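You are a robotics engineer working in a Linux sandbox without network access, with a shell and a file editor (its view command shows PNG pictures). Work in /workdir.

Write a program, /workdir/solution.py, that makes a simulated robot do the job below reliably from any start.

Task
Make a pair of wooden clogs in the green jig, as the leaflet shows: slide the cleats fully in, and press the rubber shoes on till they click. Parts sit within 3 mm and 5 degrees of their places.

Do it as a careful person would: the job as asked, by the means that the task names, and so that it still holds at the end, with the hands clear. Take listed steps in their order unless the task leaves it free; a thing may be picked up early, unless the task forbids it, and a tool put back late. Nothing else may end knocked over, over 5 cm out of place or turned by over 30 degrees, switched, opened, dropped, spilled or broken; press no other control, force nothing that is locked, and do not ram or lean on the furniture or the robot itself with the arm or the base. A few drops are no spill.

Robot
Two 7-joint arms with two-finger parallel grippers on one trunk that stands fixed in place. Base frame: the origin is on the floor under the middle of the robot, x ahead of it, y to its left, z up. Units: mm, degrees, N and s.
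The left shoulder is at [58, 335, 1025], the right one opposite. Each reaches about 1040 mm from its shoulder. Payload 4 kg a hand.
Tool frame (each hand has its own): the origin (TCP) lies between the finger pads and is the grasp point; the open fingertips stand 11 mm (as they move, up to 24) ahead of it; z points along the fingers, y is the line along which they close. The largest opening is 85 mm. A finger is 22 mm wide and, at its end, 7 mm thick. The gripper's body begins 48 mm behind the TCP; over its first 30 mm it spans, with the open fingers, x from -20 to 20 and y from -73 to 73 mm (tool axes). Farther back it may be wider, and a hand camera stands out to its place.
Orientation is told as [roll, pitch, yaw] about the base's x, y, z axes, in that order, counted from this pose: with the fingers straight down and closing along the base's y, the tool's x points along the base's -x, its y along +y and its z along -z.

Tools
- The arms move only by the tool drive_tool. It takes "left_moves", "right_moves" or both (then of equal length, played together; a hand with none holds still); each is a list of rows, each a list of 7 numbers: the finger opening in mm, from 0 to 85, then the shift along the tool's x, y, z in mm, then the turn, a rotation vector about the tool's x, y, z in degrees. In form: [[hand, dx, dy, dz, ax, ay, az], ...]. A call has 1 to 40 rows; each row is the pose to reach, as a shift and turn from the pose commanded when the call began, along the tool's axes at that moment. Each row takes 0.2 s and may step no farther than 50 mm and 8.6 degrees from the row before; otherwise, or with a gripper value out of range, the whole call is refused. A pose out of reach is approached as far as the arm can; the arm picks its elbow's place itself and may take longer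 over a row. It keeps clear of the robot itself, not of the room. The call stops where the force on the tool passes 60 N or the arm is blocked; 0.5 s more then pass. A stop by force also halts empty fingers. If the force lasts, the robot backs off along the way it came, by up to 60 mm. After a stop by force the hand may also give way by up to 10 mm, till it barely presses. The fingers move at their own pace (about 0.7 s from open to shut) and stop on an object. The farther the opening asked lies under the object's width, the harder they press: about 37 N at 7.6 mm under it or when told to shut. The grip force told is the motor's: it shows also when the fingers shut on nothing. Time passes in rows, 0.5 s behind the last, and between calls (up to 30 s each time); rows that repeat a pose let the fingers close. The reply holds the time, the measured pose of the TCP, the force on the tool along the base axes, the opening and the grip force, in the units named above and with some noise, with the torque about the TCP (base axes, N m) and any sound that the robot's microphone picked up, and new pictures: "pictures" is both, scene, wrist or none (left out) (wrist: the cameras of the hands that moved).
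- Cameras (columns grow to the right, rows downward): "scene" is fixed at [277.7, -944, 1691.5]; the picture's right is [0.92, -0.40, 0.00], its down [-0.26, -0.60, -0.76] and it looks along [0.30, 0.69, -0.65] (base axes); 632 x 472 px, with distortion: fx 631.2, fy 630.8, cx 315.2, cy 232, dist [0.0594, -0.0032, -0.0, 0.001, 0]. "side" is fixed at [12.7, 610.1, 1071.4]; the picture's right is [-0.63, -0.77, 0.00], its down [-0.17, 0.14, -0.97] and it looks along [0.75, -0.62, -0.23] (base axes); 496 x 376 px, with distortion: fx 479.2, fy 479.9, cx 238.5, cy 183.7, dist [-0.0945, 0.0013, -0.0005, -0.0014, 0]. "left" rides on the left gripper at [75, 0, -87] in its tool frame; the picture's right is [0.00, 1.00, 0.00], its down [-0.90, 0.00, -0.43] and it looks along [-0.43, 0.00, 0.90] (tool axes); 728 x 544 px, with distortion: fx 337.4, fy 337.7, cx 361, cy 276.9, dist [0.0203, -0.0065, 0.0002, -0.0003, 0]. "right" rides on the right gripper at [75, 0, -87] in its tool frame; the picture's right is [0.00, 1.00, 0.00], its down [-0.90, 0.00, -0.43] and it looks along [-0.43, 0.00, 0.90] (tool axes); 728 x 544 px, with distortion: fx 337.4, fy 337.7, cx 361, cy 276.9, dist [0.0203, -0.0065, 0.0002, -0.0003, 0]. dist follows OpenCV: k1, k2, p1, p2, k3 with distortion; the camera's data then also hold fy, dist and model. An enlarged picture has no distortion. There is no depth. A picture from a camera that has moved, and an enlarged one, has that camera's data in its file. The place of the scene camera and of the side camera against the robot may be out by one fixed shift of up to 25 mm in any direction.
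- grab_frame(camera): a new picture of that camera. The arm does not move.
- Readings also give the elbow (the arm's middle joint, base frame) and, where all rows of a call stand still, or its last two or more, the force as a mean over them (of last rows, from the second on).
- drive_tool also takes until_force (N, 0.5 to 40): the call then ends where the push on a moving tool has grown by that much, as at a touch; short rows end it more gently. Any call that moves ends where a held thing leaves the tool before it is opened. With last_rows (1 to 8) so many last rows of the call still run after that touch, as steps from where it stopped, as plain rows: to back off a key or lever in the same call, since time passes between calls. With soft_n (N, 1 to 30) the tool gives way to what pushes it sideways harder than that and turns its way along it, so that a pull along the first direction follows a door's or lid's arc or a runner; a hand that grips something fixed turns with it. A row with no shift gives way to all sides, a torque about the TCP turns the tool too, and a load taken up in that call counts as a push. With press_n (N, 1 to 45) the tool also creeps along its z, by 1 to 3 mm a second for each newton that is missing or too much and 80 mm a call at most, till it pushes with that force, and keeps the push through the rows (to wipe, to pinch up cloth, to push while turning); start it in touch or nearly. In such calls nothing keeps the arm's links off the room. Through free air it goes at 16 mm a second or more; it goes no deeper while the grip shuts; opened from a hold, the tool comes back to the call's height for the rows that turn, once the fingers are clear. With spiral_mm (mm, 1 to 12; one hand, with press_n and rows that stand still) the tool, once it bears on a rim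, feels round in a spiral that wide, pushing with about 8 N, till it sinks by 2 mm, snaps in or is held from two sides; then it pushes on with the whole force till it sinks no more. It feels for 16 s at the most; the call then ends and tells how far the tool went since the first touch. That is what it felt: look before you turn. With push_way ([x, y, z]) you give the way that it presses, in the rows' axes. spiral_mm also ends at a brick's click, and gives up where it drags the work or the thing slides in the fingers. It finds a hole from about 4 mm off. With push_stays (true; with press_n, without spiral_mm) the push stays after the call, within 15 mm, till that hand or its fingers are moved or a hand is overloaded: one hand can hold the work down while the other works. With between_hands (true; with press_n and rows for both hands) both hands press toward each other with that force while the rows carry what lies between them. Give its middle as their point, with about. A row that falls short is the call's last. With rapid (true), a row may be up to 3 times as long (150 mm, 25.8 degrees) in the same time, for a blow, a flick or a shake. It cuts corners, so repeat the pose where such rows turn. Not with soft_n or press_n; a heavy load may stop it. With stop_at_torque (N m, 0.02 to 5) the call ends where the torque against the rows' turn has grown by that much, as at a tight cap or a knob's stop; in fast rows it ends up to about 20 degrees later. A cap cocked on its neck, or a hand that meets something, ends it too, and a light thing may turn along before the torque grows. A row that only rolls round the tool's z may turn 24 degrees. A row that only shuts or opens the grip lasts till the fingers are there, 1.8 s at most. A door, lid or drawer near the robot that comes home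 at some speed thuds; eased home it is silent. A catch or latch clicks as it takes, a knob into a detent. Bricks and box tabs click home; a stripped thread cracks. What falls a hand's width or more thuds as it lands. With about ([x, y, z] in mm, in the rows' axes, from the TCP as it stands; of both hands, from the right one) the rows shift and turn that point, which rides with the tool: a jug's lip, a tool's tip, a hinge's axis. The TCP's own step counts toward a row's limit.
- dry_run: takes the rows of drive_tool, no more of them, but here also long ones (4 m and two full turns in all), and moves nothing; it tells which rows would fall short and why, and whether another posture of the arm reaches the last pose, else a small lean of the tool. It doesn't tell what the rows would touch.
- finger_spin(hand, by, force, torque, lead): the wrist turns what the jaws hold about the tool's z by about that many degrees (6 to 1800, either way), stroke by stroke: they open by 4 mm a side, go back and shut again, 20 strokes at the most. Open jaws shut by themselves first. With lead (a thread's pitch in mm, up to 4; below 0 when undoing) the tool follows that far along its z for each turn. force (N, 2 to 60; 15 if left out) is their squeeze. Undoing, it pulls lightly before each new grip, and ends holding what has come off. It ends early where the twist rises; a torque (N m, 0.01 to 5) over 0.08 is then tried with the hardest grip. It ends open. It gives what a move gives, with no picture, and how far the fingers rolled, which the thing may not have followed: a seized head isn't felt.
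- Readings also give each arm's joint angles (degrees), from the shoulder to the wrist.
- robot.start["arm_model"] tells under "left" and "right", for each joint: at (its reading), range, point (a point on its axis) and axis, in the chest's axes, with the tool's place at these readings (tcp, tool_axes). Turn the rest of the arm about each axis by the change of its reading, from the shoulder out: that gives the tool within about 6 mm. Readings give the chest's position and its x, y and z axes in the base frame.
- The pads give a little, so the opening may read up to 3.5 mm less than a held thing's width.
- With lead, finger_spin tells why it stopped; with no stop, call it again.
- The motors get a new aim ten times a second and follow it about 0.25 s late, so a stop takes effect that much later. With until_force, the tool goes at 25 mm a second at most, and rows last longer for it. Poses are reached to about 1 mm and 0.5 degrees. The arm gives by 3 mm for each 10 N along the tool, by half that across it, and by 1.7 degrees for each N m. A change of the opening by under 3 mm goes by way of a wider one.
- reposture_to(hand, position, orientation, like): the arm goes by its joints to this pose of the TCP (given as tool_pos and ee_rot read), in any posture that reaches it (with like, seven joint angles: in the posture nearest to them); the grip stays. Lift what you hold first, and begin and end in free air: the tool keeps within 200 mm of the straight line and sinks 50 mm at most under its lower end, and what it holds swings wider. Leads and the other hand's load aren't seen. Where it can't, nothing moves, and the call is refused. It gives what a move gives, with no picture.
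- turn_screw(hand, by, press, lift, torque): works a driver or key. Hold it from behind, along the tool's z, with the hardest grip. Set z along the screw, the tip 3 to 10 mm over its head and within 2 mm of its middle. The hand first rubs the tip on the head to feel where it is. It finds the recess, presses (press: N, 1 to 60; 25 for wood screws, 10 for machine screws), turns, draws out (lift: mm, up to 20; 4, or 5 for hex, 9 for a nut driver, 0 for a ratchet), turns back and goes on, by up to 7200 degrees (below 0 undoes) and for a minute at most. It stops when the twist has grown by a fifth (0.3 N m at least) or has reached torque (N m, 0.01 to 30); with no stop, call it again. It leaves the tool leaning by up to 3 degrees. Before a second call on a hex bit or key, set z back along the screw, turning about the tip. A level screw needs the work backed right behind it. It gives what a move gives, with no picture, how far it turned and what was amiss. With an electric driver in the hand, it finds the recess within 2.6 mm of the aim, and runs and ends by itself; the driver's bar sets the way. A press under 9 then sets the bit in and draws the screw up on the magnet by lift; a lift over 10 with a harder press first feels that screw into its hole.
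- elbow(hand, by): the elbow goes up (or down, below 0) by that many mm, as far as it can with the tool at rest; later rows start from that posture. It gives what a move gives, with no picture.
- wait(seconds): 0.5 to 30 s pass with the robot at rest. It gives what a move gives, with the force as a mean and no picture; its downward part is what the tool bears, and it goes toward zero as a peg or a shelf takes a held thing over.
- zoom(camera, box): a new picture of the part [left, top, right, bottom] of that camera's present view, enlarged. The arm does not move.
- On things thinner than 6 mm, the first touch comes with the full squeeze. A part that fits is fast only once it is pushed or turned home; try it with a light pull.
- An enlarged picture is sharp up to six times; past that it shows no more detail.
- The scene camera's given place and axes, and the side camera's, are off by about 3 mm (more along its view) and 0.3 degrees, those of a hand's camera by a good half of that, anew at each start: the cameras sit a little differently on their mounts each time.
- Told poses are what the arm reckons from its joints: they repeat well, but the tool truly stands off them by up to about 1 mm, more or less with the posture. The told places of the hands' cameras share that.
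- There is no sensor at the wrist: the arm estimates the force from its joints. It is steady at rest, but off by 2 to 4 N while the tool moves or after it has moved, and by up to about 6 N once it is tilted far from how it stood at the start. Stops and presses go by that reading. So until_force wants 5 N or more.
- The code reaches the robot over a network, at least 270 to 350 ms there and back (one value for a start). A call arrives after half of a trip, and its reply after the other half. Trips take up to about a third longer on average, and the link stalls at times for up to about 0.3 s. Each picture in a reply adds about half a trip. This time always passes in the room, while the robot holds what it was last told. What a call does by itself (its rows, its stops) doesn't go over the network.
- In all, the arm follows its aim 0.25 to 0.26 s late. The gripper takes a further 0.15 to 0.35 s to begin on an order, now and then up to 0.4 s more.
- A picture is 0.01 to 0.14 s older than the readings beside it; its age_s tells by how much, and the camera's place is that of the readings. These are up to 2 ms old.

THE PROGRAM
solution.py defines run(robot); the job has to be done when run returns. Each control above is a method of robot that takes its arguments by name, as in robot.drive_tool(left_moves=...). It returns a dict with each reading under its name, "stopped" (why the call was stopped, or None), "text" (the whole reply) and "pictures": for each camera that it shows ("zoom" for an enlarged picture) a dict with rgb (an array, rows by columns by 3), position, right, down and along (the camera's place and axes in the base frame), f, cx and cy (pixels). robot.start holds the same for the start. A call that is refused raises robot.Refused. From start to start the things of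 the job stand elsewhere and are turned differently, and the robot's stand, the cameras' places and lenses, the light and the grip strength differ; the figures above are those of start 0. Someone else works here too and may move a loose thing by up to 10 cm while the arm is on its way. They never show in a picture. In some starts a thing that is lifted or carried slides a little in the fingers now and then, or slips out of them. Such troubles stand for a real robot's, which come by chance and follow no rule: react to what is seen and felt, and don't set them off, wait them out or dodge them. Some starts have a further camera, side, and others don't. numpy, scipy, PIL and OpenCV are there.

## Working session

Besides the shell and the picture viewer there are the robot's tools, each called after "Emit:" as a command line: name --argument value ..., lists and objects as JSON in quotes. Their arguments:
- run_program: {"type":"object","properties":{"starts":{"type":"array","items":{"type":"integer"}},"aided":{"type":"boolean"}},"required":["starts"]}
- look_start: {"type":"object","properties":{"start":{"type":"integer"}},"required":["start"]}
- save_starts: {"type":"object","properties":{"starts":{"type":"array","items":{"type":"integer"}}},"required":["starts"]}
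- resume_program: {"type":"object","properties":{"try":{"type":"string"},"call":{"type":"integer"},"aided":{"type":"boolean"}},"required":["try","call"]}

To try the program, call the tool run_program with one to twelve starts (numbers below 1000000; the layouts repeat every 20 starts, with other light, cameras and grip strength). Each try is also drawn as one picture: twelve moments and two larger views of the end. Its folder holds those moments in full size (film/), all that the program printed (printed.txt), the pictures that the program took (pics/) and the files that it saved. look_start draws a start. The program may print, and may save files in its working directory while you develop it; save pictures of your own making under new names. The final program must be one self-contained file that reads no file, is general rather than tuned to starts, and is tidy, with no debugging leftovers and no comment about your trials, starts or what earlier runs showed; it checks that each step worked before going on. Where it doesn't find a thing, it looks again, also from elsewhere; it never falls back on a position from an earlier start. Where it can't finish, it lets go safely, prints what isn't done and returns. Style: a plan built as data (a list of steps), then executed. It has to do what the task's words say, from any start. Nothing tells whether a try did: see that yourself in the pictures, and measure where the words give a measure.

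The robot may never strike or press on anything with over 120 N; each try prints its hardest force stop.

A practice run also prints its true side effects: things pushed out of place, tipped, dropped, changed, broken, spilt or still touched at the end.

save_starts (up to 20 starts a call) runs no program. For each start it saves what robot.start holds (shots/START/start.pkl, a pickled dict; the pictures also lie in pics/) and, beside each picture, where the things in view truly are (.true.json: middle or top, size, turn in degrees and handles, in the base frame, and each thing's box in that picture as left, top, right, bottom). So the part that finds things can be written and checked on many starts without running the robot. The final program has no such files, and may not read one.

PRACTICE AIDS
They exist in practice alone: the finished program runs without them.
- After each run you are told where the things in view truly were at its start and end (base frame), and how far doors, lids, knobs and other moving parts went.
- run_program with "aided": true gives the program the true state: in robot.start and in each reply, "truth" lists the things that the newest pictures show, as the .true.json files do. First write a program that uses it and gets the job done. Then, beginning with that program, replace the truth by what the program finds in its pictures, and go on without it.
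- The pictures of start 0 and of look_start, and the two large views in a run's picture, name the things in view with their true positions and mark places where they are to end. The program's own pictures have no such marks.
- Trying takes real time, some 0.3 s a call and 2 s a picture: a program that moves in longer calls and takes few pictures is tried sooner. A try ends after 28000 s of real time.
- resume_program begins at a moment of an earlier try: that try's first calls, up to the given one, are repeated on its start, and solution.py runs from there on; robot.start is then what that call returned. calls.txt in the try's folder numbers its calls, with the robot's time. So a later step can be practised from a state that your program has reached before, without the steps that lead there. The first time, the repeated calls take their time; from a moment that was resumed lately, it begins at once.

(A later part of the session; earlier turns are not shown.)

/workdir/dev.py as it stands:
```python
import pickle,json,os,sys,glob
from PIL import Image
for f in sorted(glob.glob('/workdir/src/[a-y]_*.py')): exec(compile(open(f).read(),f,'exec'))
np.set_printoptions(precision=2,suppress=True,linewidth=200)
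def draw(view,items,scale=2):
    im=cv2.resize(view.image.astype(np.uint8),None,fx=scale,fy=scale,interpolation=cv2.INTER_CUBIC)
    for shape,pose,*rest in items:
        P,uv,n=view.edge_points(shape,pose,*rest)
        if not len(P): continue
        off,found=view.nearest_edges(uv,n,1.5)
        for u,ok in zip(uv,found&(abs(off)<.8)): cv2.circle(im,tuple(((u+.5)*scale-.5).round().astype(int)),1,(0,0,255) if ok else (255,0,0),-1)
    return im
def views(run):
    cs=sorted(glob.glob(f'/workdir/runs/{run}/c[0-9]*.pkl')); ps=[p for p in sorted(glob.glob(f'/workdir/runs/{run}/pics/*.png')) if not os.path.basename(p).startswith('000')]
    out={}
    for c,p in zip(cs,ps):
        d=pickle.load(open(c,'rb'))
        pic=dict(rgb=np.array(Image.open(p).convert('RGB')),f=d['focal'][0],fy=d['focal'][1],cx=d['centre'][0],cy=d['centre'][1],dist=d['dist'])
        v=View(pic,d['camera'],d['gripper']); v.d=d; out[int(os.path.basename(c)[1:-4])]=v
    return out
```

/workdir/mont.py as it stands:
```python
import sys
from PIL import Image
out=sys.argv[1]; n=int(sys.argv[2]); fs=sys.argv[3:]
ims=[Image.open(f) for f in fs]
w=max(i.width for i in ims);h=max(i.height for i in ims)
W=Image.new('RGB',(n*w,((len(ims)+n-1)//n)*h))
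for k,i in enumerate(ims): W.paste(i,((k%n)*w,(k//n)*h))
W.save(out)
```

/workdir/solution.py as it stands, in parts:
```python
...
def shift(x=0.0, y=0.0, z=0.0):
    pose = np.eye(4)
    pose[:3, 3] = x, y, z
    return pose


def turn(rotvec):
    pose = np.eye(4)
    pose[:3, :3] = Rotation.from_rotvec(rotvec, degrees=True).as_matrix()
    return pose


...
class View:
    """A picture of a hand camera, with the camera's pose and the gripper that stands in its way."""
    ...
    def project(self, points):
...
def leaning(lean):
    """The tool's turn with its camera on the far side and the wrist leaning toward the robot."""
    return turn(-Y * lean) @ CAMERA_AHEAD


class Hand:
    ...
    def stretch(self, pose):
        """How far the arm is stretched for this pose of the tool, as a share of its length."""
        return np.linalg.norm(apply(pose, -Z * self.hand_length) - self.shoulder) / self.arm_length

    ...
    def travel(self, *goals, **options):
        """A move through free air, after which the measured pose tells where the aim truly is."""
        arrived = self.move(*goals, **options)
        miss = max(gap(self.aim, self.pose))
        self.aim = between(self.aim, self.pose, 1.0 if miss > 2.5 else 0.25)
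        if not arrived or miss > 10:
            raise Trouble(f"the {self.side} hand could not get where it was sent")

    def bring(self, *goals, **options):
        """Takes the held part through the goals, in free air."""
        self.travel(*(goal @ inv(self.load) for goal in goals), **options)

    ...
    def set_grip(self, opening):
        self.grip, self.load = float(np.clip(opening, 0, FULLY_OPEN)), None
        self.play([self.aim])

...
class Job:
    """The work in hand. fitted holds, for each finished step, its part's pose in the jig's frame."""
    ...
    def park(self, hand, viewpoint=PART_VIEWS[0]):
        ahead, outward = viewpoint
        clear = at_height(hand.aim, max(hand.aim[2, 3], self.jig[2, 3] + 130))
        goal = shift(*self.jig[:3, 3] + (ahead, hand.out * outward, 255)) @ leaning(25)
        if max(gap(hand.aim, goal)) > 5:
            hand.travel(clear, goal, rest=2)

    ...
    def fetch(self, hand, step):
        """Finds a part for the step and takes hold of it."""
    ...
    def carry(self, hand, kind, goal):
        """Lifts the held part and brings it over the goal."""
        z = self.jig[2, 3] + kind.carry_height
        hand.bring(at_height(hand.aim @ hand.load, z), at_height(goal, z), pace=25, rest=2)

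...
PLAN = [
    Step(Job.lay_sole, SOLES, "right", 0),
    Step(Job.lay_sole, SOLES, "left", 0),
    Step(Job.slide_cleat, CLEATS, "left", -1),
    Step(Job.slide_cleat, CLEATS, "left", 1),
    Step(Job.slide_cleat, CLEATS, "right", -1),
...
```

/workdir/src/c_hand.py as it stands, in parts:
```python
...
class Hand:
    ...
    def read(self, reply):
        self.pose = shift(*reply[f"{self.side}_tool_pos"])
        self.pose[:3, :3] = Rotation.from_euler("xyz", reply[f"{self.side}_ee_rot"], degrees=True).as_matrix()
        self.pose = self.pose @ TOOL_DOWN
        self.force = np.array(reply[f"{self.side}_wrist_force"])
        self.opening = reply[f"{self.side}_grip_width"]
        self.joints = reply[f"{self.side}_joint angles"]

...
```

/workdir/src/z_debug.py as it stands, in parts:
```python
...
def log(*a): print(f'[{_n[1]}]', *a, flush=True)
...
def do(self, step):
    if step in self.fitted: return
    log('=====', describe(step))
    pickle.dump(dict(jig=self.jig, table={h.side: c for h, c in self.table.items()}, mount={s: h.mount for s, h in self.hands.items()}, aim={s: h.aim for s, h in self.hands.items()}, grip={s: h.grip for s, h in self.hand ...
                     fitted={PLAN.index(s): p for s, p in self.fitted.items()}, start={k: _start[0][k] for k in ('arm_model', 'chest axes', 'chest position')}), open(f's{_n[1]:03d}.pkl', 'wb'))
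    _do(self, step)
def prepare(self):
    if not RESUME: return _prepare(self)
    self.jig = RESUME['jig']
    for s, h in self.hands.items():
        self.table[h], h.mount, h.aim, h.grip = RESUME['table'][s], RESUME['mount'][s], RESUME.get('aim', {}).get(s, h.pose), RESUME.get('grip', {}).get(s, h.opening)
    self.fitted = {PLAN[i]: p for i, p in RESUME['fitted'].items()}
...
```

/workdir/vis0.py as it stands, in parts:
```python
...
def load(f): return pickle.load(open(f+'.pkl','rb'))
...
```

```bash
cd /workdir && mkdir -p exp && cat > build.sh <<'EOF'
#!/bin/sh
# usage: [EXP=exp/file.py] build.sh [state.pkl]
cd /workdir; cat src/[a-y]_*.py $EXP src/z_debug.py > solution.py
if [ -n "$1" ]; then python3 - "$1" <<'PY' >> solution.py
import sys,pickle,base64,os
d=pickle.load(open(sys.argv[1],'rb')); d['call']=int(os.path.basename(sys.argv[1])[1:-4])
print("import base64\nRESUME = pickle.loads(base64.b64decode(%r))"%base64.b64encode(pickle.dumps(d)))
PY
fi
python3 -c "import solution"
EOF
cat > exp/e1.py <<'EOF'

def run(robot):
    import json
    job = Job(robot)
    job.prepare()
    spots = {}
    for step in PLAN[:2]:
        job.do(step); spots[step.side] = job.source
    job.do(PLAN[2])
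    record = []
    def snap(hand, name, target, zoom=None):
        r = robot.grab_frame(camera=hand.side)
        pics = [r['pictures'][hand.side]]
        if zoom:
            v = View(pics[0], hand.pose @ hand.mount, [])
            u = v.project(np.array(target)); 
            bx = [int(u[0] - zoom), int(max(0, u[1] - zoom * .75)), int(u[0] + zoom), int(u[1] + zoom * .75)]
            pics.append(robot.zoom(camera=hand.side, box=bx)['pictures']['zoom'])
        record.append(dict(name=name, side=hand.side, pics=pics, pose=hand.pose, mount=hand.mount, opening=hand.opening, truth=r.get('truth'), target=target))
        return r.get('truth')
    def drop(step, goal, tilt=0):
        hand = job.hands[step.side]
        job.fetch(hand, step)
        job.carry(hand, step.kind, goal)
        hand.bring(goal @ turn(Y * tilt))
        hand.set_grip(85)
        hand.travel(shift(z=60) @ hand.aim)
        job.park(hand)
    J = job.jig
    try:
        drop(PLAN[4], spots['right'] @ shift(-40, 0, 18), -45)
        drop(PLAN[5], J @ shift(-10, -150, 52) @ turn(Z * 10))
        drop(PLAN[6], spots['right'] @ shift(50, 0, 22), -50)
        drop(PLAN[7], J @ shift(38, -100, 82))
        drop(PLAN[3], J @ shift(36, 135, 52))
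        drop(PLAN[8], J @ shift(-60, 48, 82))
        drop(PLAN[9], spots['left'] @ shift(0, -20, 73) @ turn(Z * 30), -35)
    except Trouble as e:
        print('trouble', e)
    for side, hand in job.hands.items():
        centre = J[:3, 3] + (0, hand.out * 190, 20)
        def views(name, target, D, zoom=None):
            for lean, sd in ((10, 30), (50, 0), (10, -30), (0, 0)):
                goal = shift(*target) @ turn(X * sd) @ leaning(lean) @ shift(z=-D)
                log(name, lean, sd, round(hand.stretch(goal), 2))
                if hand.stretch(goal) > .97: continue
                try: hand.travel(goal, rest=2)
                except Trouble as e: log(e)
                t = snap(hand, name, target, zoom)
            return t
        truth = views('survey', centre, 280)
        print(truth)
        items = truth if isinstance(truth, list) else truth.get('things', truth)
        for it in items:
            nm = it.get('name', '')
            pos = it.get('middle') or it.get('position') or it.get('top')
            if ('cleat' in nm or 'shoe' in nm) and hand.out * (pos[1] - J[1, 3]) > 0:
                views(f'{nm} {np.round(pos)}', np.array(pos, float), 150, 100)
        job.park(hand)
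    pickle.dump(dict(record=record, jig=job.jig, table={h.side: c for h, c in job.table.items()}, fitted={PLAN.index(s): p for s, p in job.fitted.items()}), open('record.pkl', 'wb'))
EOF
python3 -c "
import json;d=json.load(open('shots/0/pics/000_scene.true.json'));print(type(d)); print(json.dumps(d)[:900])"; EXP=exp/e1.py ./build.sh
```

```text
<class 'dict'>
{"time_s": 0.0, "things": [{"name": "clog sole", "centre": [737.0, 325.0, 757.0], "size": [70.0, 170.0, 16.0], "yaw": -87.0, "tilt": 0, "foot_top_z": [749.0, 765.0], "box": [249, 144, 314, 176]}, {"name": "dovetailed cleat", "centre": [648.0, 212.0, 765.0], "size": [70.0, 16.0, 32.0], "yaw": -87.0, "tilt": 0, "foot_top_z": [749.0, 781.0], "box": [255, 176, 273, 204]}, {"name": "dovetailed cleat", "centre": [711.0, 216.0, 765.0], "size": [70.0, 16.0, 32.0], "yaw": -87.0, "tilt": 0, "foot_top_z": [749.0, 781.0], "box": [279, 170, 297, 197]}, {"name": "clog sole", "centre": [710.0, -370.0, 757.0], "size": [70.0, 170.0, 16.0], "yaw": -83.0, "tilt": 0, "foot_top_z": [749.0, 765.0], "box": [361, 332, 452, 396]}, {"name": "dovetailed cleat", "centre": [603.0, -274.0, 765.0], "size": [70.0, 16.0, 32.0], "yaw": -83.0, "tilt": 0, "foot_top_z": [749.0, 781.0], "box": [318, 321, 345, 360]}, {"name":
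```

```bash
cd /workdir && sed -i "s/pos = it.get('middle') or it.get('position') or it.get('top')/pos = it['centre']/" exp/e1.py && EXP=exp/e1.py ./build.sh && echo ok
```

```text
ok
```

Emit:
run_program --starts '[102]' --aided true

```text
start 102: the program crashed; ended at 195 s after 98 calls; force stops 0; side effects: none; picture: runs/011_start102/film.png
truly, at the start (base frame, mm): clog sole middle [749.0, 331.0, 757.0], turned -89.0 degrees; dovetailed cleat middle [655.0, 222.0, 765.0], turned -89.0 degrees; dovetailed cleat middle [718.0, 222.0, 765.0], turned -89.0 degrees; clog sole middle [696.0, -352.0, 757.0], turned -88.0 degrees; dovetailed cleat middle [596.0, -248.0, 765.0], turned -88.0 degrees; dovetailed cleat middle [659.0, -245.0, 765.0], turned -88.0 degrees; rubber shoe middle [781.0, 223.0, 755.0], turned -89.0 degrees; rubber shoe middle [844.0, 223.0, 755.0], turned -89.0 degrees; rubber shoe middle [722.0, -243.0, 755.0], turned -88.0 degrees; rubber shoe middle [785.0, -240.0, 755.0], turned -88.0 degrees; parts board middle [694.0, -294.0, 744.0], turned -88.0 degrees; clog jig middle [707.0, -20.0, 763.0], turned -90.0 degrees
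truly, at the end (base frame, mm): clog sole middle [707.0, 27.0, 772.0], turned -90.0 degrees; dovetailed cleat middle [661.0, 27.0, 790.0], turned -90.0 degrees; dovetailed cleat middle [718.0, 222.0, 765.0], turned -89.0 degrees; clog sole middle [707.0, -67.0, 772.0], turned -90.0 degrees; dovetailed cleat middle [692.0, -179.0, 777.0], turned -67.0 degrees; dovetailed cleat middle [641.0, -355.0, 757.0], turned -84.0 degrees; rubber shoe middle [781.0, 223.0, 755.0], turned -89.0 degrees; rubber shoe middle [844.0, 223.0, 755.0], turned -89.0 degrees; rubber shoe middle [723.0, -243.0, 755.0], turned -88.0 degrees; rubber shoe middle [785.0, -240.0, 755.0], turned -88.0 degrees; parts board middle [694.0, -294.0, 744.0], turned -88.0 degrees; parts board middle [749.0, 273.0, 744.0], turned -89.0 degrees; clog jig middle [707.0, -20.0, 763.0], turned -90.0 degrees
lse), (596.5, -255.6, 746.9, 2.0, 0.69, 82, False), (659.3, -236.7, 746.5, 2.2, 0.67, 114, False)]
[76] detect cleat [(658.8, -246.1, 746.1, 2.5, 1.0, 114, True), (595.1, -248.7, 746.3, 2.3, 0.96, 114, True), (594.7, -235.2, 746.8, 2.4, 0.67, 114, False), (658.3, -232.3, 747.0, 2.6, 0.67, 114, False), (595.7, -255.6, 747.3, 2.1, 0.6, 114, False)]
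[78] detect cleat [(659.3, -245.8, 748.5, 2.5, 0.93, 224, True), (596.7, -248.4, 748.6, 2.3, 0.95, 152, True)]
[80] take 70.1 [ 0.4  -0.05  0.01  0.   -0.1  -0.  ] lean 15
[86] detect cleat [(596.1, -248.9, 746.4, 2.5, 0.94, 82, True), (595.6, -237.9, 746.7, 2.0, 0.62, 82, False), (596.4, -256.1, 746.8, 2.5, 0.7, 82, False), (646.1, -352.1, 747.3, 5.8, 0.61, 82, False)]
[88] detect cleat [(596.1, -249.0, 746.2, 2.3, 1.0, 114, True), (644.2, -347.3, 747.4, 1.1, 0.71, 82, False), (595.7, -235.7, 747.7, 2.4, 0.7, 106, False), (633.8, -348.4, 747.5, 5.8, 0.74, 82, True), (658.2, -349.0, 746.5, 5.8, 0.74, 82, False)]
[90] detect cleat [(596.4, -248.5, 749.3, 2.3, 0.88, 224, True)]
[92] take 70.1 [ 0.41 -0.26 -0.15  0.19  0.1   0.03] lean 15
[98] detect shoe [(784.8, -240.9, 748.3, 2.4, 0.88, 131, True), (722.7, -244.7, 747.9, 2.4, 0.82, 131, True), (784.8, -226.5, 747.4, 2.3, 0.67, 131, False), (785.6, -245.9, 747.4, 2.4, 0.74, 131, False), (722.2, -230.9, 747.7, 2.4, 0.63, 131, False)]
Traceback (most recent call last):
  File "solution.py", line 1056, in run
    _run(spy)
    ~~~~^^^^^
  File "solution.py", line 971, in run
    drop(PLAN[6], spots['right'] @ shift(50, 0, 22), -50)
    ~~~~^^^^^^^^^^^^^^^^^^^^^^^^^^^^^^^^^^^^^^^^^^^^^^^^^
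  File "solution.py", line 961, in drop
    job.fetch(hand, step)
    ~~~~~~~~~^^^^^^^^^^^^
  File "solution.py", line 744, in fetch
    choice = self.approach(hand, step, part)
  File "solution.py", line 725, in approach
    choice = self.choose_grip(hand, step, part)
  File "solution.py", line 717, in choose_grip
    if max(hand.stretch(shift(z=50) @ pose @ grip) for pose in (part, self.place(step))) < 0.94:
                                                                      ~~~~~~~~~~^^^^^^
  File "solution.py", line 616, in place
    return self.jig @ level(self.fitted[self.base(step)]) @ seat
                            ~~~~~~~~~~~^^^^^^^^^^^^^^^^^
KeyError: None
```

```bash
cd /workdir && python3 - <<'EOF'
s=open('exp/e1.py').read()
s=s.replace("    record = []\n","    record = []\n    job.place = lambda step: job.jig @ shift(z=40)\n")
s=s.replace("drop(PLAN[4], spots['right'] @ shift(-40, 0, 18), -45)\n        drop(PLAN[5], J @ shift(-10, -150, 52) @ turn(Z * 10))","drop(PLAN[5], J @ shift(-10, -150, 52) @ turn(Z * 10))\n        drop(PLAN[4], spots['right'] @ shift(-40, 0, 18), -45)")
open('exp/e1.py','w').write(s)
EOF
EXP=exp/e1.py ./build.sh && echo ok
```

```text
ok
```

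Emit:
run_program --starts '[102]' --aided true

```text
start 102: the program ran to its end; ended at 318 s after 180 calls; force stops 0; side effects: none; picture: runs/012_start102/film.png
truly, at the start (base frame, mm): clog sole middle [749.0, 331.0, 757.0], turned -89.0 degrees; dovetailed cleat middle [655.0, 222.0, 765.0], turned -89.0 degrees; dovetailed cleat middle [718.0, 222.0, 765.0], turned -89.0 degrees; clog sole middle [696.0, -352.0, 757.0], turned -88.0 degrees; dovetailed cleat middle [596.0, -248.0, 765.0], turned -88.0 degrees; dovetailed cleat middle [659.0, -245.0, 765.0], turned -88.0 degrees; rubber shoe middle [781.0, 223.0, 755.0], turned -89.0 degrees; rubber shoe middle [844.0, 223.0, 755.0], turned -89.0 degrees; rubber shoe middle [722.0, -243.0, 755.0], turned -88.0 degrees; rubber shoe middle [785.0, -240.0, 755.0], turned -88.0 degrees; parts board middle [694.0, -294.0, 744.0], turned -88.0 degrees; clog jig middle [707.0, -20.0, 763.0], turned -90.0 degrees
truly, at the end (base frame, mm): clog sole middle [707.0, 27.0, 772.0], turned -90.0 degrees; dovetailed cleat middle [661.0, 27.0, 790.0], turned -90.0 degrees; dovetailed cleat middle [718.0, 222.0, 765.0], turned -89.0 degrees; clog sole middle [707.0, -67.0, 772.0], turned -90.0 degrees; dovetailed cleat middle [643.0, -354.0, 757.0], turned -92.0 degrees; dovetailed cleat middle [712.0, -169.0, 767.0], turned -79.0 degrees; rubber shoe middle [781.0, 223.0, 755.0], turned -89.0 degrees; rubber shoe middle [844.0, 223.0, 755.0], turned -89.0 degrees; rubber shoe middle [722.0, -243.0, 755.0], turned -88.0 degrees; rubber shoe middle [785.0, -240.0, 755.0], turned -87.0 degrees; parts board middle [693.0, -294.0, 744.0], turned -87.0 degrees; parts board middle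 [749.0, 273.0, 744.0], turned -89.0 degrees; clog jig middle [707.0, -20.0, 763.0], turned -90.0 degrees
tre': [661.0, 27.0, 790.0], 'size': [70.0, 16.0, 32.0], 'yaw': -90.0, 'tilt': 0, 'foot_top_z': [774.0, 806.0]}, {'name': 'dovetailed cleat', 'centre': [718.0, 222.0, 765.0], 'size': [70.0, 16.0, 32.0], 'yaw': -89.0, 'tilt': 0, 'foot_top_z': [749.0, 781.0]}, {'name': 'clog sole', 'centre': [707.0, -67.0, 772.0], 'size': [70.0, 170.0, 16.0], 'yaw': -90.0, 'tilt': 0, 'foot_top_z': [764.0, 780.0]}, {'name': 'dovetailed cleat', 'centre': [643.0, -354.0, 757.0], 'size': [70.0, 16.0, 32.0], 'yaw': -92.0, 'tilt': 90, 'foot_top_z': [749.0, 765.0]}, {'name': 'dovetailed cleat', 'centre': [712.0, -169.0, 767.0], 'size': [70.0, 16.0, 32.0], 'yaw': -79.0, 'tilt': 87, 'foot_top_z': [749.0, 785.0]}, {'name': 'rubber shoe', 'centre': [781.0, 223.0, 755.0], 'size': [76.0, 22.0, 13.0], 'yaw': -89.0, 'tilt': 0, 'foot_top_z': [749.0, 762.0]}, {'name': 'rubber shoe', 'centre': [844.0, 223.0, 755.0], 'size': [76.0, 22.0, 13.0], 'yaw': -89.0, 'tilt': 0, 'foot_top_z': [749.0, 762.0]}, {'name': 'rubber shoe', 'centre': [722.0, -243.0, 755.0], 'size': [76.0, 22.0, 13.0], 'yaw': -88.0, 'tilt': 0, 'foot_top_z': [749.0, 762.0]}, {'name': 'rubber shoe', 'centre': [785.0, -240.0, 755.0], 'size': [76.0, 22.0, 13.0], 'yaw': -87.0, 'tilt': 0, 'foot_top_z': [749.0, 762.0]}, {'name': 'parts board', 'centre': [693.0, -294.0, 744.0], 'size': [210.0, 270.0, 9.0], 'yaw': -87.0, 'tilt': 0, 'foot_top_z': [740.0, 749.0]}, {'name': 'parts board', 'centre': [749.0, 273.0, 744.0], 'size': [210.0, 270.0, 9.0], 'yaw': -89.0, 'tilt': 0, 'foot_top_z': [740.0, 749.0]}, {'name': 'clog jig', 'centre': [707.0, -20.0, 763.0], 'size': [260.0, 210.0, 46.0], 'yaw': -90.0, 'tilt': 0, 'foot_top_z': [740.0, 786.0]}]
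[137] dovetailed cleat [ 643. -354.  757.] 10 30 0.78
[140] dovetailed cleat [ 643. -354.  757.] 50 0 0.32
[143] dovetailed cleat [ 643. -354.  757.] 10 -30 0.76
[146] dovetailed cleat [ 643. -354.  757.] 0 0 0.84
[149] dovetailed cleat [ 712. -169.  767.] 10 30 0.81
[152] dovetailed cleat [ 712. -169.  767.] 50 0 0.47
[155] dovetailed cleat [ 712. -169.  767.] 10 -30 0.96
[158] dovetailed cleat [ 712. -169.  767.] 0 0 0.96
[161] rubber shoe [ 722. -243.  755.] 10 30 0.83
[164] rubber shoe [ 722. -243.  755.] 50 0 0.44
[167] rubber shoe [ 722. -243.  755.] 10 -30 0.92
[170] rubber shoe [ 722. -243.  755.] 0 0 0.95
[173] rubber shoe [ 785. -240.  755.] 10 30 0.91
[176] rubber shoe [ 785. -240.  755.] 50 0 0.53
[179] rubber shoe [ 785. -240.  755.] 10 -30 1.0
[179] rubber shoe [ 785. -240.  755.] 0 0 1.03
```

```bash
cd /workdir && sed -n '/=== left near cleat/,$p' runs/012_start102/printed.txt | cut -c1-260 | tail -45 | head -32; ls runs/012_start102/*.jpg | tail -12
```

```text
[98] detect shoe [(722.2, -243.9, 747.7, 2.3, 0.92, 94, True), (784.5, -240.4, 748.4, 2.1, 0.86, 94, True), (784.0, -227.5, 749.9, 2.0, 0.61, 94, False)]
[100] detect shoe [(722.1, -243.6, 747.3, 2.3, 0.97, 131, True), (784.9, -240.2, 748.5, 2.6, 0.76, 94, True), (783.9, -229.6, 752.0, 2.4, 0.68, 94, False), (773.7, -176.7, 750.9, -88.0, 0.7, 131, False)]
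trouble the fingers met something on their way to the shoe
[101] survey 10 30 1.02
[101] survey 50 0 0.38
[103] survey 10 -30 0.83
[105] survey 0 0 1.01
[{'name': 'clog sole', 'centre': [707.0, 27.0, 772.0], 'size': [70.0, 170.0, 16.0], 'yaw': -90.0, 'tilt': 0, 'foot_top_z': [764.0, 780.0]}, {'name': 'dovetailed cleat', 'centre': [661.0, 27.0, 790.0], 'size': [70.0, 16.0, 32.0], 'yaw': -90.0, 'tilt': 0, 'foot_
[105] dovetailed cleat [661.  27. 790.] 10 30 1.04
[105] dovetailed cleat [661.  27. 790.] 50 0 0.55
[108] dovetailed cleat [661.  27. 790.] 10 -30 0.75
[111] dovetailed cleat [661.  27. 790.] 0 0 0.97
[111] dovetailed cleat [718. 222. 765.] 10 30 0.93
[114] dovetailed cleat [718. 222. 765.] 50 0 0.45
[117] dovetailed cleat [718. 222. 765.] 10 -30 0.83
[120] dovetailed cleat [718. 222. 765.] 0 0 0.95
[123] rubber shoe [781. 223. 755.] 10 30 1.0
[123] rubber shoe [781. 223. 755.] 50 0 0.53
[126] rubber shoe [781. 223. 755.] 10 -30 0.91
[129] rubber shoe [781. 223. 755.] 0 0 1.03
[129] rubber shoe [844. 223. 755.] 10 30 1.08
[129] rubber shoe [844. 223. 755.] 50 0 0.61
[132] rubber shoe [844. 223. 755.] 10 -30 0.99
[132] rubber shoe [844. 223. 755.] 0 0 1.11
[133] survey 10 30 0.84
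[135] survey 50 0 0.35
[137] survey 10 -30 0.99
[137] survey 0 0 1.0
[{'name': 'clog sole', 'centre': [707.0, 27.0, 772.0], 'size': [70.0, 170.0, 16.0], 'yaw': -90.0, 'tilt': 0, 'foot_top_z': [764.0, 780.0]}, {'name': 'dovetailed cleat', 'centre': [661.0, 27.0, 790.0], 'size': [70.0, 16.0, 32.0], 'yaw': -90.0, 'tilt': 0, 'foot_
[137] dovetailed cleat [ 643. -354.  757.] 10 30 0.78
[140] dovetailed cleat [ 643. -354.  757.] 50 0 0.32
[143] dovetailed cleat [ 643. -354.  757.] 10 -30 0.76
runs/012_start102/v058_14_observe.jpg
runs/012_start102/v062_15_observe.jpg
runs/012_start102/v070_16_check.jpg
runs/012_start102/v072_17_det.jpg
runs/012_start102/v074_18_det.jpg
runs/012_start102/v076_19_det.jpg
runs/012_start102/v084_20_det.jpg
runs/012_start102/v086_21_det.jpg
runs/012_start102/v088_22_det.jpg
runs/012_start102/v096_23_det.jpg
runs/012_start102/v098_24_det.jpg
runs/012_start102/v100_25_det.jpg
```

```bash
cd /workdir && cat > t9.py <<'EOF'
from dev import *
d=pickle.load(open(sys.argv[1]+'/record.pkl','rb'))
ims=[]
for k,r in enumerate(d['record']):
    print(k,r['side'],r['name'],[ (p['rgb'].shape,round(p['f'])) for p in r['pics']])
    for j,p in enumerate(r['pics']): Image.fromarray(p['rgb']).save(f'/tmp/r{k}_{j}.png')
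EOF
python3 t9.py runs/012_start102
```

```text
0 left survey [((544, 728, 3), 337)]
1 left survey [((544, 728, 3), 337)]
2 left dovetailed cleat [661.  27. 790.] [((544, 728, 3), 337), ((543, 728, 3), 1224)]
3 left dovetailed cleat [661.  27. 790.] [((544, 728, 3), 337), ((543, 728, 3), 1224)]
4 left dovetailed cleat [718. 222. 765.] [((544, 728, 3), 337), ((543, 728, 3), 1224)]
5 left dovetailed cleat [718. 222. 765.] [((544, 728, 3), 337), ((543, 728, 3), 1224)]
6 left dovetailed cleat [718. 222. 765.] [((544, 728, 3), 337), ((543, 728, 3), 1224)]
7 left dovetailed cleat [718. 222. 765.] [((544, 728, 3), 337), ((543, 728, 3), 1224)]
8 left rubber shoe [781. 223. 755.] [((544, 728, 3), 337), ((543, 728, 3), 1224)]
9 left rubber shoe [781. 223. 755.] [((544, 728, 3), 337), ((543, 728, 3), 1224)]
10 left rubber shoe [844. 223. 755.] [((544, 728, 3), 337), ((543, 728, 3), 1224)]
11 right survey [((544, 728, 3), 337)]
12 right survey [((544, 728, 3), 337)]
13 right dovetailed cleat [ 643. -354.  757.] [((544, 728, 3), 337), ((543, 728, 3), 1224)]
14 right dovetailed cleat [ 643. -354.  757.] [((544, 728, 3), 337), ((543, 728, 3), 1224)]
15 right dovetailed cleat [ 643. -354.  757.] [((544, 728, 3), 337), ((543, 728, 3), 1224)]
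16 right dovetailed cleat [ 643. -354.  757.] [((544, 728, 3), 337), ((543, 728, 3), 1224)]
17 right dovetailed cleat [ 712. -169.  767.] [((544, 728, 3), 337), ((543, 728, 3), 1224)]
18 right dovetailed cleat [ 712. -169.  767.] [((544, 728, 3), 337), ((543, 728, 3), 1224)]
19 right dovetailed cleat [ 712. -169.  767.] [((544, 728, 3), 337), ((543, 728, 3), 1224)]
20 right dovetailed cleat [ 712. -169.  767.] [((544, 728, 3), 337), ((543, 728, 3), 1224)]
21 right rubber shoe [ 722. -243.  755.] [((544, 728, 3), 337), ((543, 728, 3), 1224)]
22 right rubber shoe [ 722. -243.  755.] [((544, 728, 3), 337), ((543, 728, 3), 1224)]
23 right rubber shoe [ 722. -243.  755.] [((544, 728, 3), 337), ((543, 728, 3), 1224)]
24 right rubber shoe [ 722. -243.  755.] [((544, 728, 3), 337), ((543, 728, 3), 1224)]
25 right rubber shoe [ 785. -240.  755.] [((544, 728, 3), 337), ((543, 728, 3), 1224)]
26 right rubber shoe [ 785. -240.  755.] [((544, 728, 3), 337), ((543, 728, 3), 1224)]
```

```bash
cd /workdir && python3 mont.py /tmp/m.png 2 /tmp/r11_0.png /tmp/r12_0.png /tmp/r17_0.png /tmp/r18_0.png; python3 mont.py /tmp/m2.png 3 /tmp/r13_1.png /tmp/r14_1.png /tmp/r15_1.png /tmp/r17_1.png /tmp/r18_1.png /tmp/r19_1.png /tmp/r4_1.png /tmp/r5_1.png /tmp/r22_1.png
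```

```text
(no output)
```

View /tmp/m.png

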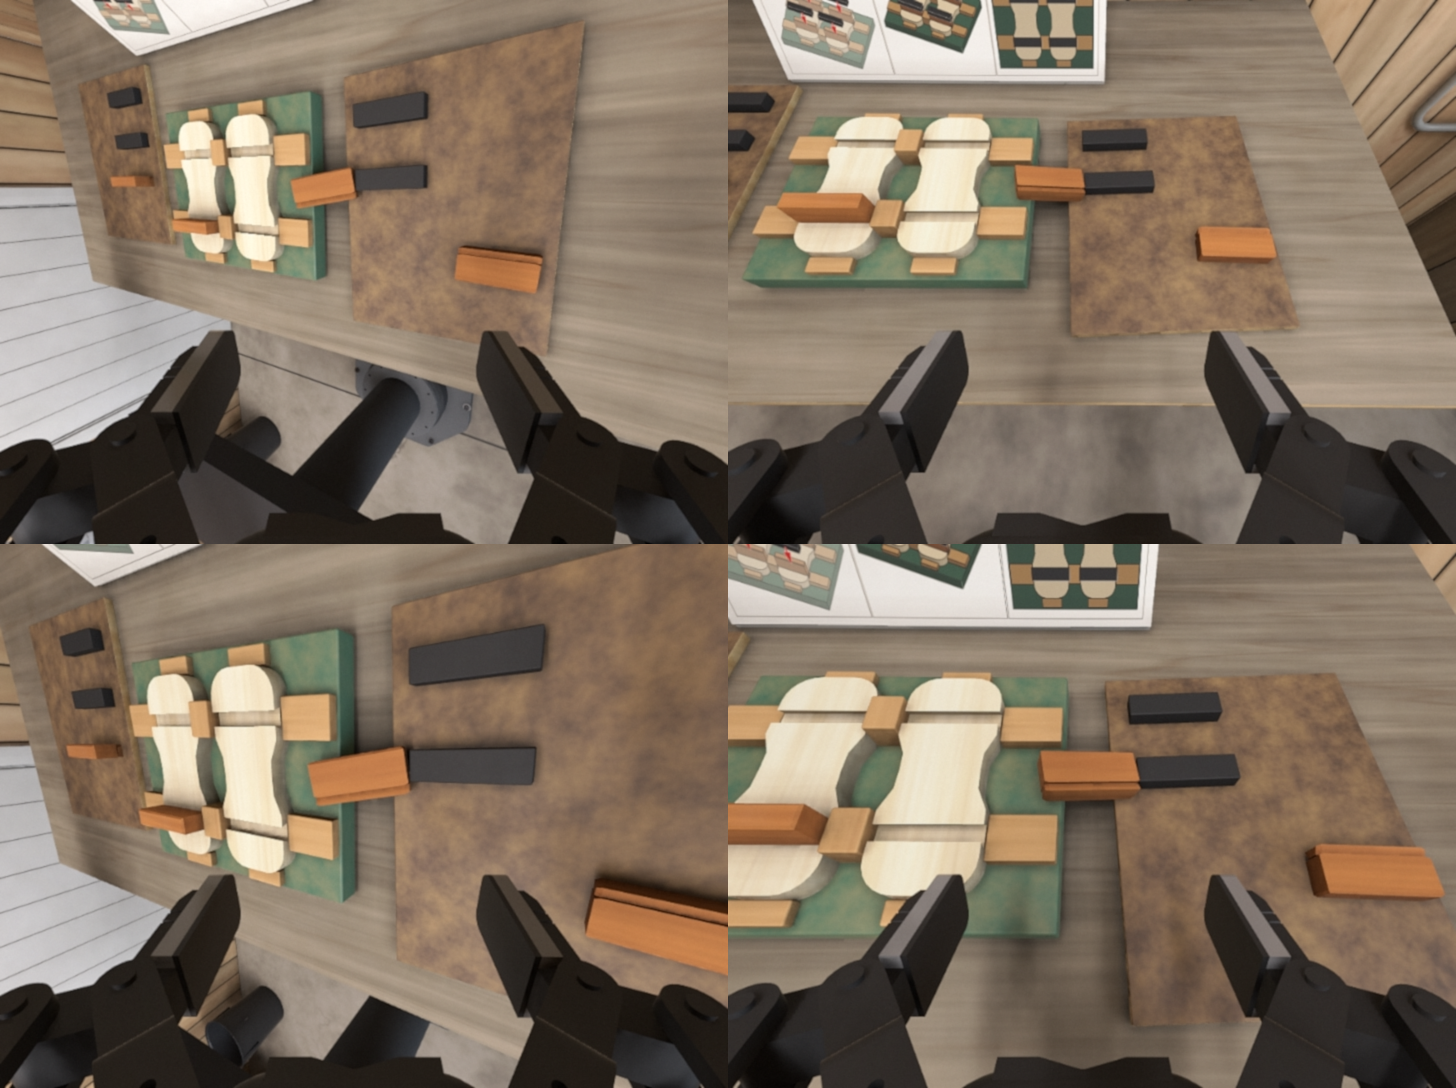

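View /tmp/m2.png

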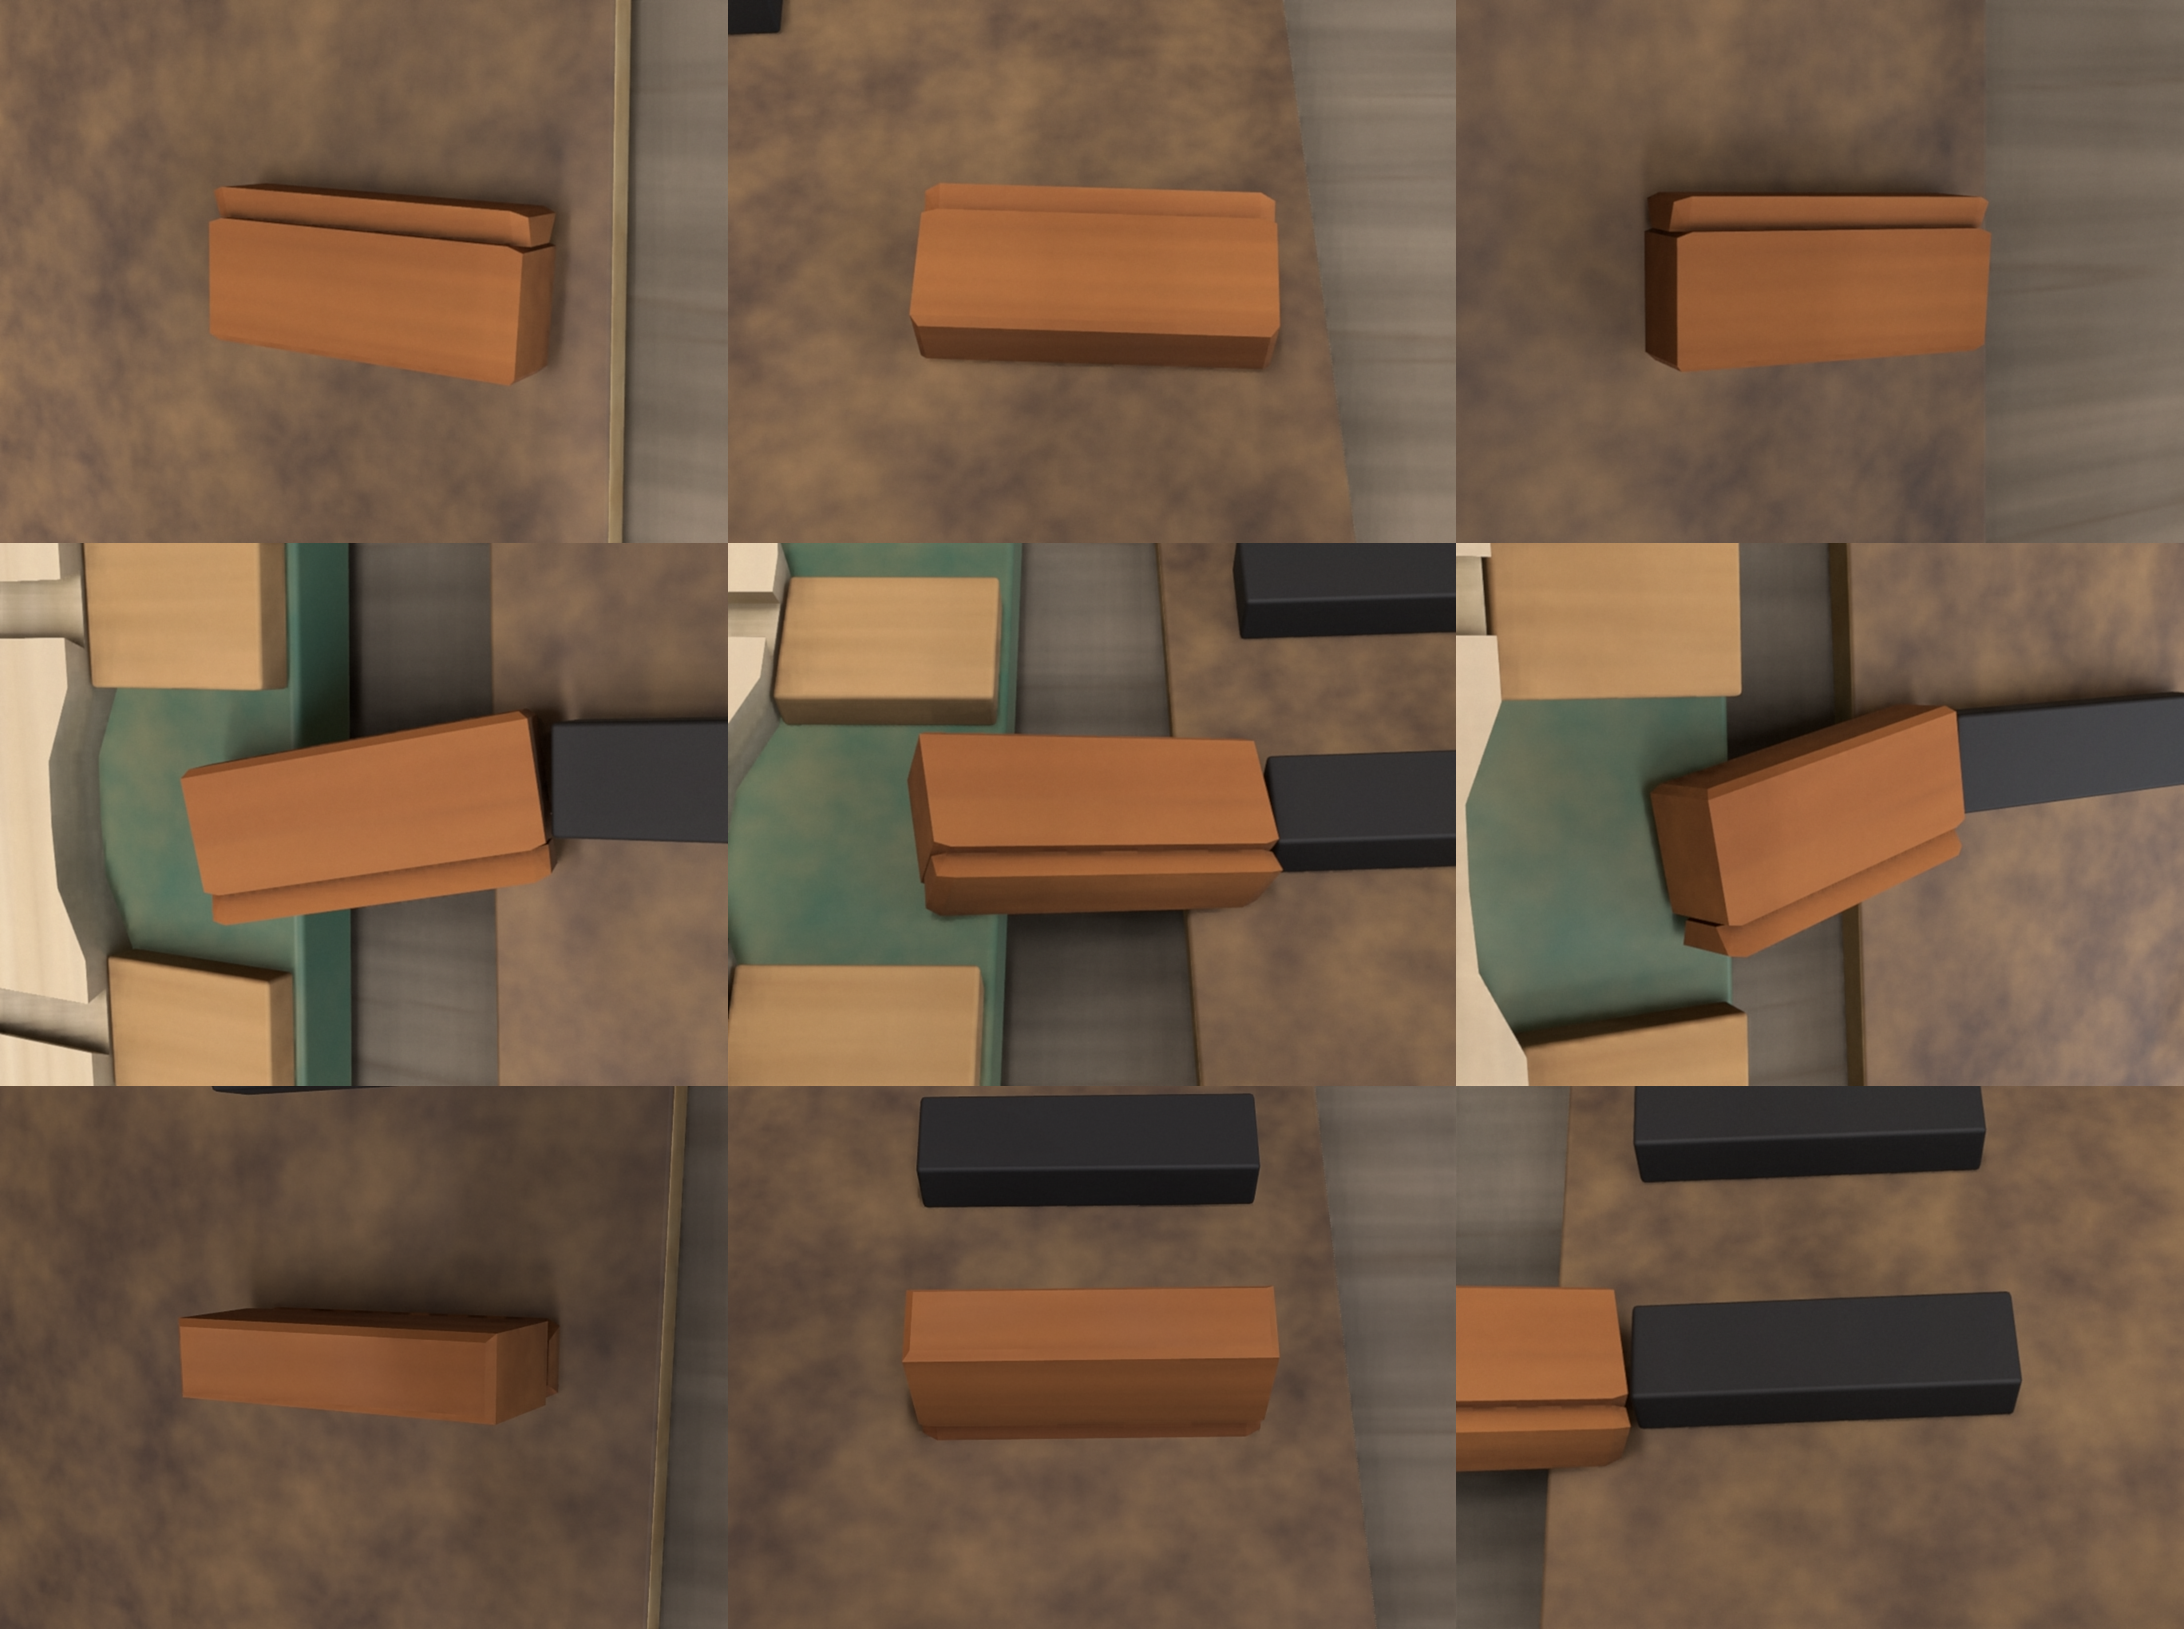

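```bash
cd /workdir && cat > exp/e1.py <<'EOF'

def run(robot):
    job = Job(robot)
    job.prepare()
    spots = {}
    job.do(PLAN[0]); spots['right'] = job.source
    job.do(PLAN[4])
    record = []
    job.place = lambda step: job.jig @ shift(z=40)
    def snap(hand, name, target, zoom=None):
        r = robot.grab_frame(camera=hand.side)
        pics = [r['pictures'][hand.side]]
        if zoom:
            v = View(pics[0], hand.pose @ hand.mount, [])
            u = v.project(np.array(target)); 
            bx = [int(u[0] - zoom), int(max(0, u[1] - zoom * .75)), int(u[0] + zoom), int(u[1] + zoom * .75)]
            pics.append(robot.zoom(camera=hand.side, box=bx)['pictures']['zoom'])
        record.append(dict(name=name, side=hand.side, pics=pics, pose=hand.pose, mount=hand.mount, opening=hand.opening, truth=r.get('truth'), target=target))
        return r.get('truth')
    def drop(step, goal, tilt=0):
        hand = job.hands[step.side]
        try:
            job.fetch(hand, step)
            if callable(goal): goal = goal()
            job.carry(hand, step.kind, goal)
            hand.bring(goal @ turn(Y * tilt))
            hand.set_grip(85)
        except Trouble as e:
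            print('trouble', e)
        hand.travel(shift(z=60) @ hand.aim)
        job.park(hand)
    J = job.jig
    drop(PLAN[6], spots['right'] @ shift(0, 0, 30) @ turn(Z * 20), -55)
    drop(PLAN[7], J @ shift(-36, -70, 82))
    drop(PLAN[8], J @ shift(40, 110, 82) @ turn(Z * 5))
    drop(PLAN[9], J @ shift(-10, 20, 82), -50)
    drop(PLAN[1], lambda: job.source @ shift(0, -100, 48))
    for side, hand in job.hands.items():
        centre = J[:3, 3] + (0, hand.out * 190, 20)
        def views(name, target, D, zoom=None):
            for lean, sd in ((5, 30), (50, 0), (5, -30)):
                goal = next(g for l in range(lean, 61, 5) if hand.stretch(g := shift(*target) @ turn(X * sd) @ leaning(l) @ shift(z=-D)) < .93)
                try: hand.travel(goal, rest=2)
                except Trouble as e: log(e)
                t = snap(hand, name, target, zoom)
            return t
        truth = views('survey', centre, 280)
        for it in truth:
            nm = it['name']; pos = it['centre']
            if ('cleat' in nm or 'shoe' in nm or 'sole' in nm) and hand.out * (pos[1] - J[1, 3]) > 0 and (it['tilt'] or 'shoe' in nm):
                print(it)
                views(f'{nm} {np.round(pos)}', np.array(pos, float), 150, 170 if 'sole' in nm else 100)
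        job.park(hand)
    pickle.dump(dict(record=record, jig=job.jig, table={h.side: c for h, c in job.table.items()}, fitted={PLAN.index(s): p for s, p in job.fitted.items()}), open('record.pkl', 'wb'))
EOF
EXP=exp/e1.py ./build.sh && echo ok
```

```text
ok
```

Emit:
run_program --starts '[103]' --aided true

```text
start 103: the program ran to its end; ended at 338 s after 175 calls; force stops 0; side effects: none; picture: runs/013_start103/film.png
truly, at the start (base frame, mm): clog sole middle [738.0, 300.0, 757.0], turned -92.0 degrees; dovetailed cleat middle [639.0, 196.0, 765.0], turned -92.0 degrees; dovetailed cleat middle [702.0, 194.0, 765.0], turned -92.0 degrees; clog sole middle [721.0, -355.0, 757.0], turned -98.0 degrees; dovetailed cleat middle [642.0, -235.0, 765.0], turned -98.0 degrees; dovetailed cleat middle [705.0, -244.0, 765.0], turned -98.0 degrees; rubber shoe middle [765.0, 191.0, 755.0], turned -92.0 degrees; rubber shoe middle [828.0, 189.0, 755.0], turned -92.0 degrees; rubber shoe middle [767.0, -252.0, 755.0], turned -98.0 degrees; rubber shoe middle [830.0, -261.0, 755.0], turned -98.0 degrees; parts board middle [730.0, -298.0, 744.0], turned -98.0 degrees; clog jig middle [707.0, -20.0, 763.0], turned -90.0 degrees
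truly, at the end (base frame, mm): clog sole middle [737.0, 201.0, 781.0], turned -92.0 degrees; dovetailed cleat middle [639.0, 196.0, 765.0], turned -92.0 degrees; dovetailed cleat middle [702.0, 194.0, 765.0], turned -92.0 degrees; clog sole middle [707.0, -67.0, 772.0], turned -90.0 degrees; dovetailed cleat middle [642.0, -235.0, 765.0], turned -98.0 degrees; dovetailed cleat middle [661.0, -67.0, 790.0], turned -90.0 degrees; rubber shoe middle [740.0, 90.0, 775.0], turned -92.0 degrees; rubber shoe middle [713.0, -1.0, 775.0], turned -92.0 degrees; rubber shoe middle [767.0, -252.0, 755.0], turned -98.0 degrees; rubber shoe middle [677.0, -91.0, 791.0], turned -90.0 degrees; parts board middle [730.0, -298.0, 744.0], turned -98.0 degrees; parts board middle [736.0, 242.0, 744.0], turned -92.0 degrees; clog jig middle [707.0, -20.0, 763.0], turned -90.0 degrees
.52  0.11 -0.2  -0.02] lean 15
[81] detect shoe [(765.0, 192.0, 749.3, -1.8, 1.0, 131, True), (829.1, 188.8, 747.4, -1.7, 1.0, 131, True), (828.6, 176.4, 747.5, -1.5, 0.77, 131, False), (456.9, 187.8, 749.7, -0.4, 0.66, 129, False), (765.3, 177.3, 748.0, -1.8, 0.69, 131, False), (829.0, 202.0, 748.0, -1.8, 0.66, 131, False), (765.9, 200.2, 748.2, -1.5, 0.67, 131, False), (456.5, 180.1, 748.7, 0.1, 0.77, 114, True)]
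[83] detect shoe [(765.6, 192.2, 750.0, -1.8, 1.0, 94, True), (828.0, 190.3, 749.4, -1.6, 0.93, 94, True), (765.1, 178.7, 749.8, -1.8, 0.67, 94, False), (765.2, 159.3, 749.2, 0.2, 0.61, 94, False)]
[85] detect shoe [(765.2, 191.8, 748.2, -1.9, 1.0, 131, True), (827.5, 189.8, 748.1, -1.7, 1.0, 94, True), (764.8, 179.4, 748.3, -1.9, 0.78, 131, False), (827.0, 178.6, 753.6, -1.7, 0.73, 94, False), (765.6, 204.6, 748.1, -1.9, 0.61, 131, False), (827.7, 201.5, 753.5, -1.7, 0.73, 94, False)]
[87] take 75.6 [ 0.32  0.88 -0.98  0.18  0.1   0.08] lean 15
[93] detect shoe [(828.9, 189.6, 747.5, -1.9, 0.98, 131, True), (827.9, 177.2, 748.3, -1.9, 0.75, 131, False), (744.8, 100.8, 749.2, -1.1, 0.64, 141, False), (456.0, 187.3, 748.7, -0.1, 0.66, 127, False)]
[95] detect shoe [(828.3, 189.6, 748.3, -1.9, 1.0, 94, True), (827.6, 174.7, 746.8, -1.9, 0.7, 94, False), (828.7, 205.4, 747.5, -1.8, 0.67, 94, False)]
[97] detect shoe [(827.7, 189.7, 747.7, -1.8, 1.0, 94, True), (827.0, 176.6, 746.3, -1.8, 0.73, 94, False), (826.6, 167.0, 745.9, -1.7, 0.66, 85, False)]
[99] take 75.6 [-0.04  0.1  -0.87 -0.05  0.1  -0.13] lean 21
[105] detect sole [(737.4, 299.9, 749.0, -1.9, 1.0, 218, True)]
[107] detect sole [(737.7, 300.3, 748.7, -1.9, 1.0, 218, True)]
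[109] detect sole [(737.8, 300.6, 748.1, -1.8, 1.0, 201, True)]
[111] take 56.1 [ 0.3   0.15 -0.72 -0.04 -0.1   0.16] lean 15
{'name': 'clog sole', 'centre': [737.0, 201.0, 781.0], 'size': [70.0, 170.0, 16.0], 'yaw': -92.0, 'tilt': 17, 'foot_top_z': [749.0, 813.0]}
{'name': 'rubber shoe', 'centre': [740.0, 90.0, 775.0], 'size': [76.0, 22.0, 13.0], 'yaw': -92.0, 'tilt': 32, 'foot_top_z': [764.0, 786.0]}
{'name': 'rubber shoe', 'centre': [713.0, -1.0, 775.0], 'size': [76.0, 22.0, 13.0], 'yaw': -92.0, 'tilt': 90, 'foot_top_z': [764.0, 786.0]}
{'name': 'rubber shoe', 'centre': [767.0, -252.0, 755.0], 'size': [76.0, 22.0, 13.0], 'yaw': -98.0, 'tilt': 0, 'foot_top_z': [749.0, 762.0]}
{'name': 'rubber shoe', 'centre': [677.0, -91.0, 791.0], 'size': [76.0, 22.0, 13.0], 'yaw': -90.0, 'tilt': 90, 'foot_top_z': [780.0, 802.0]}
```

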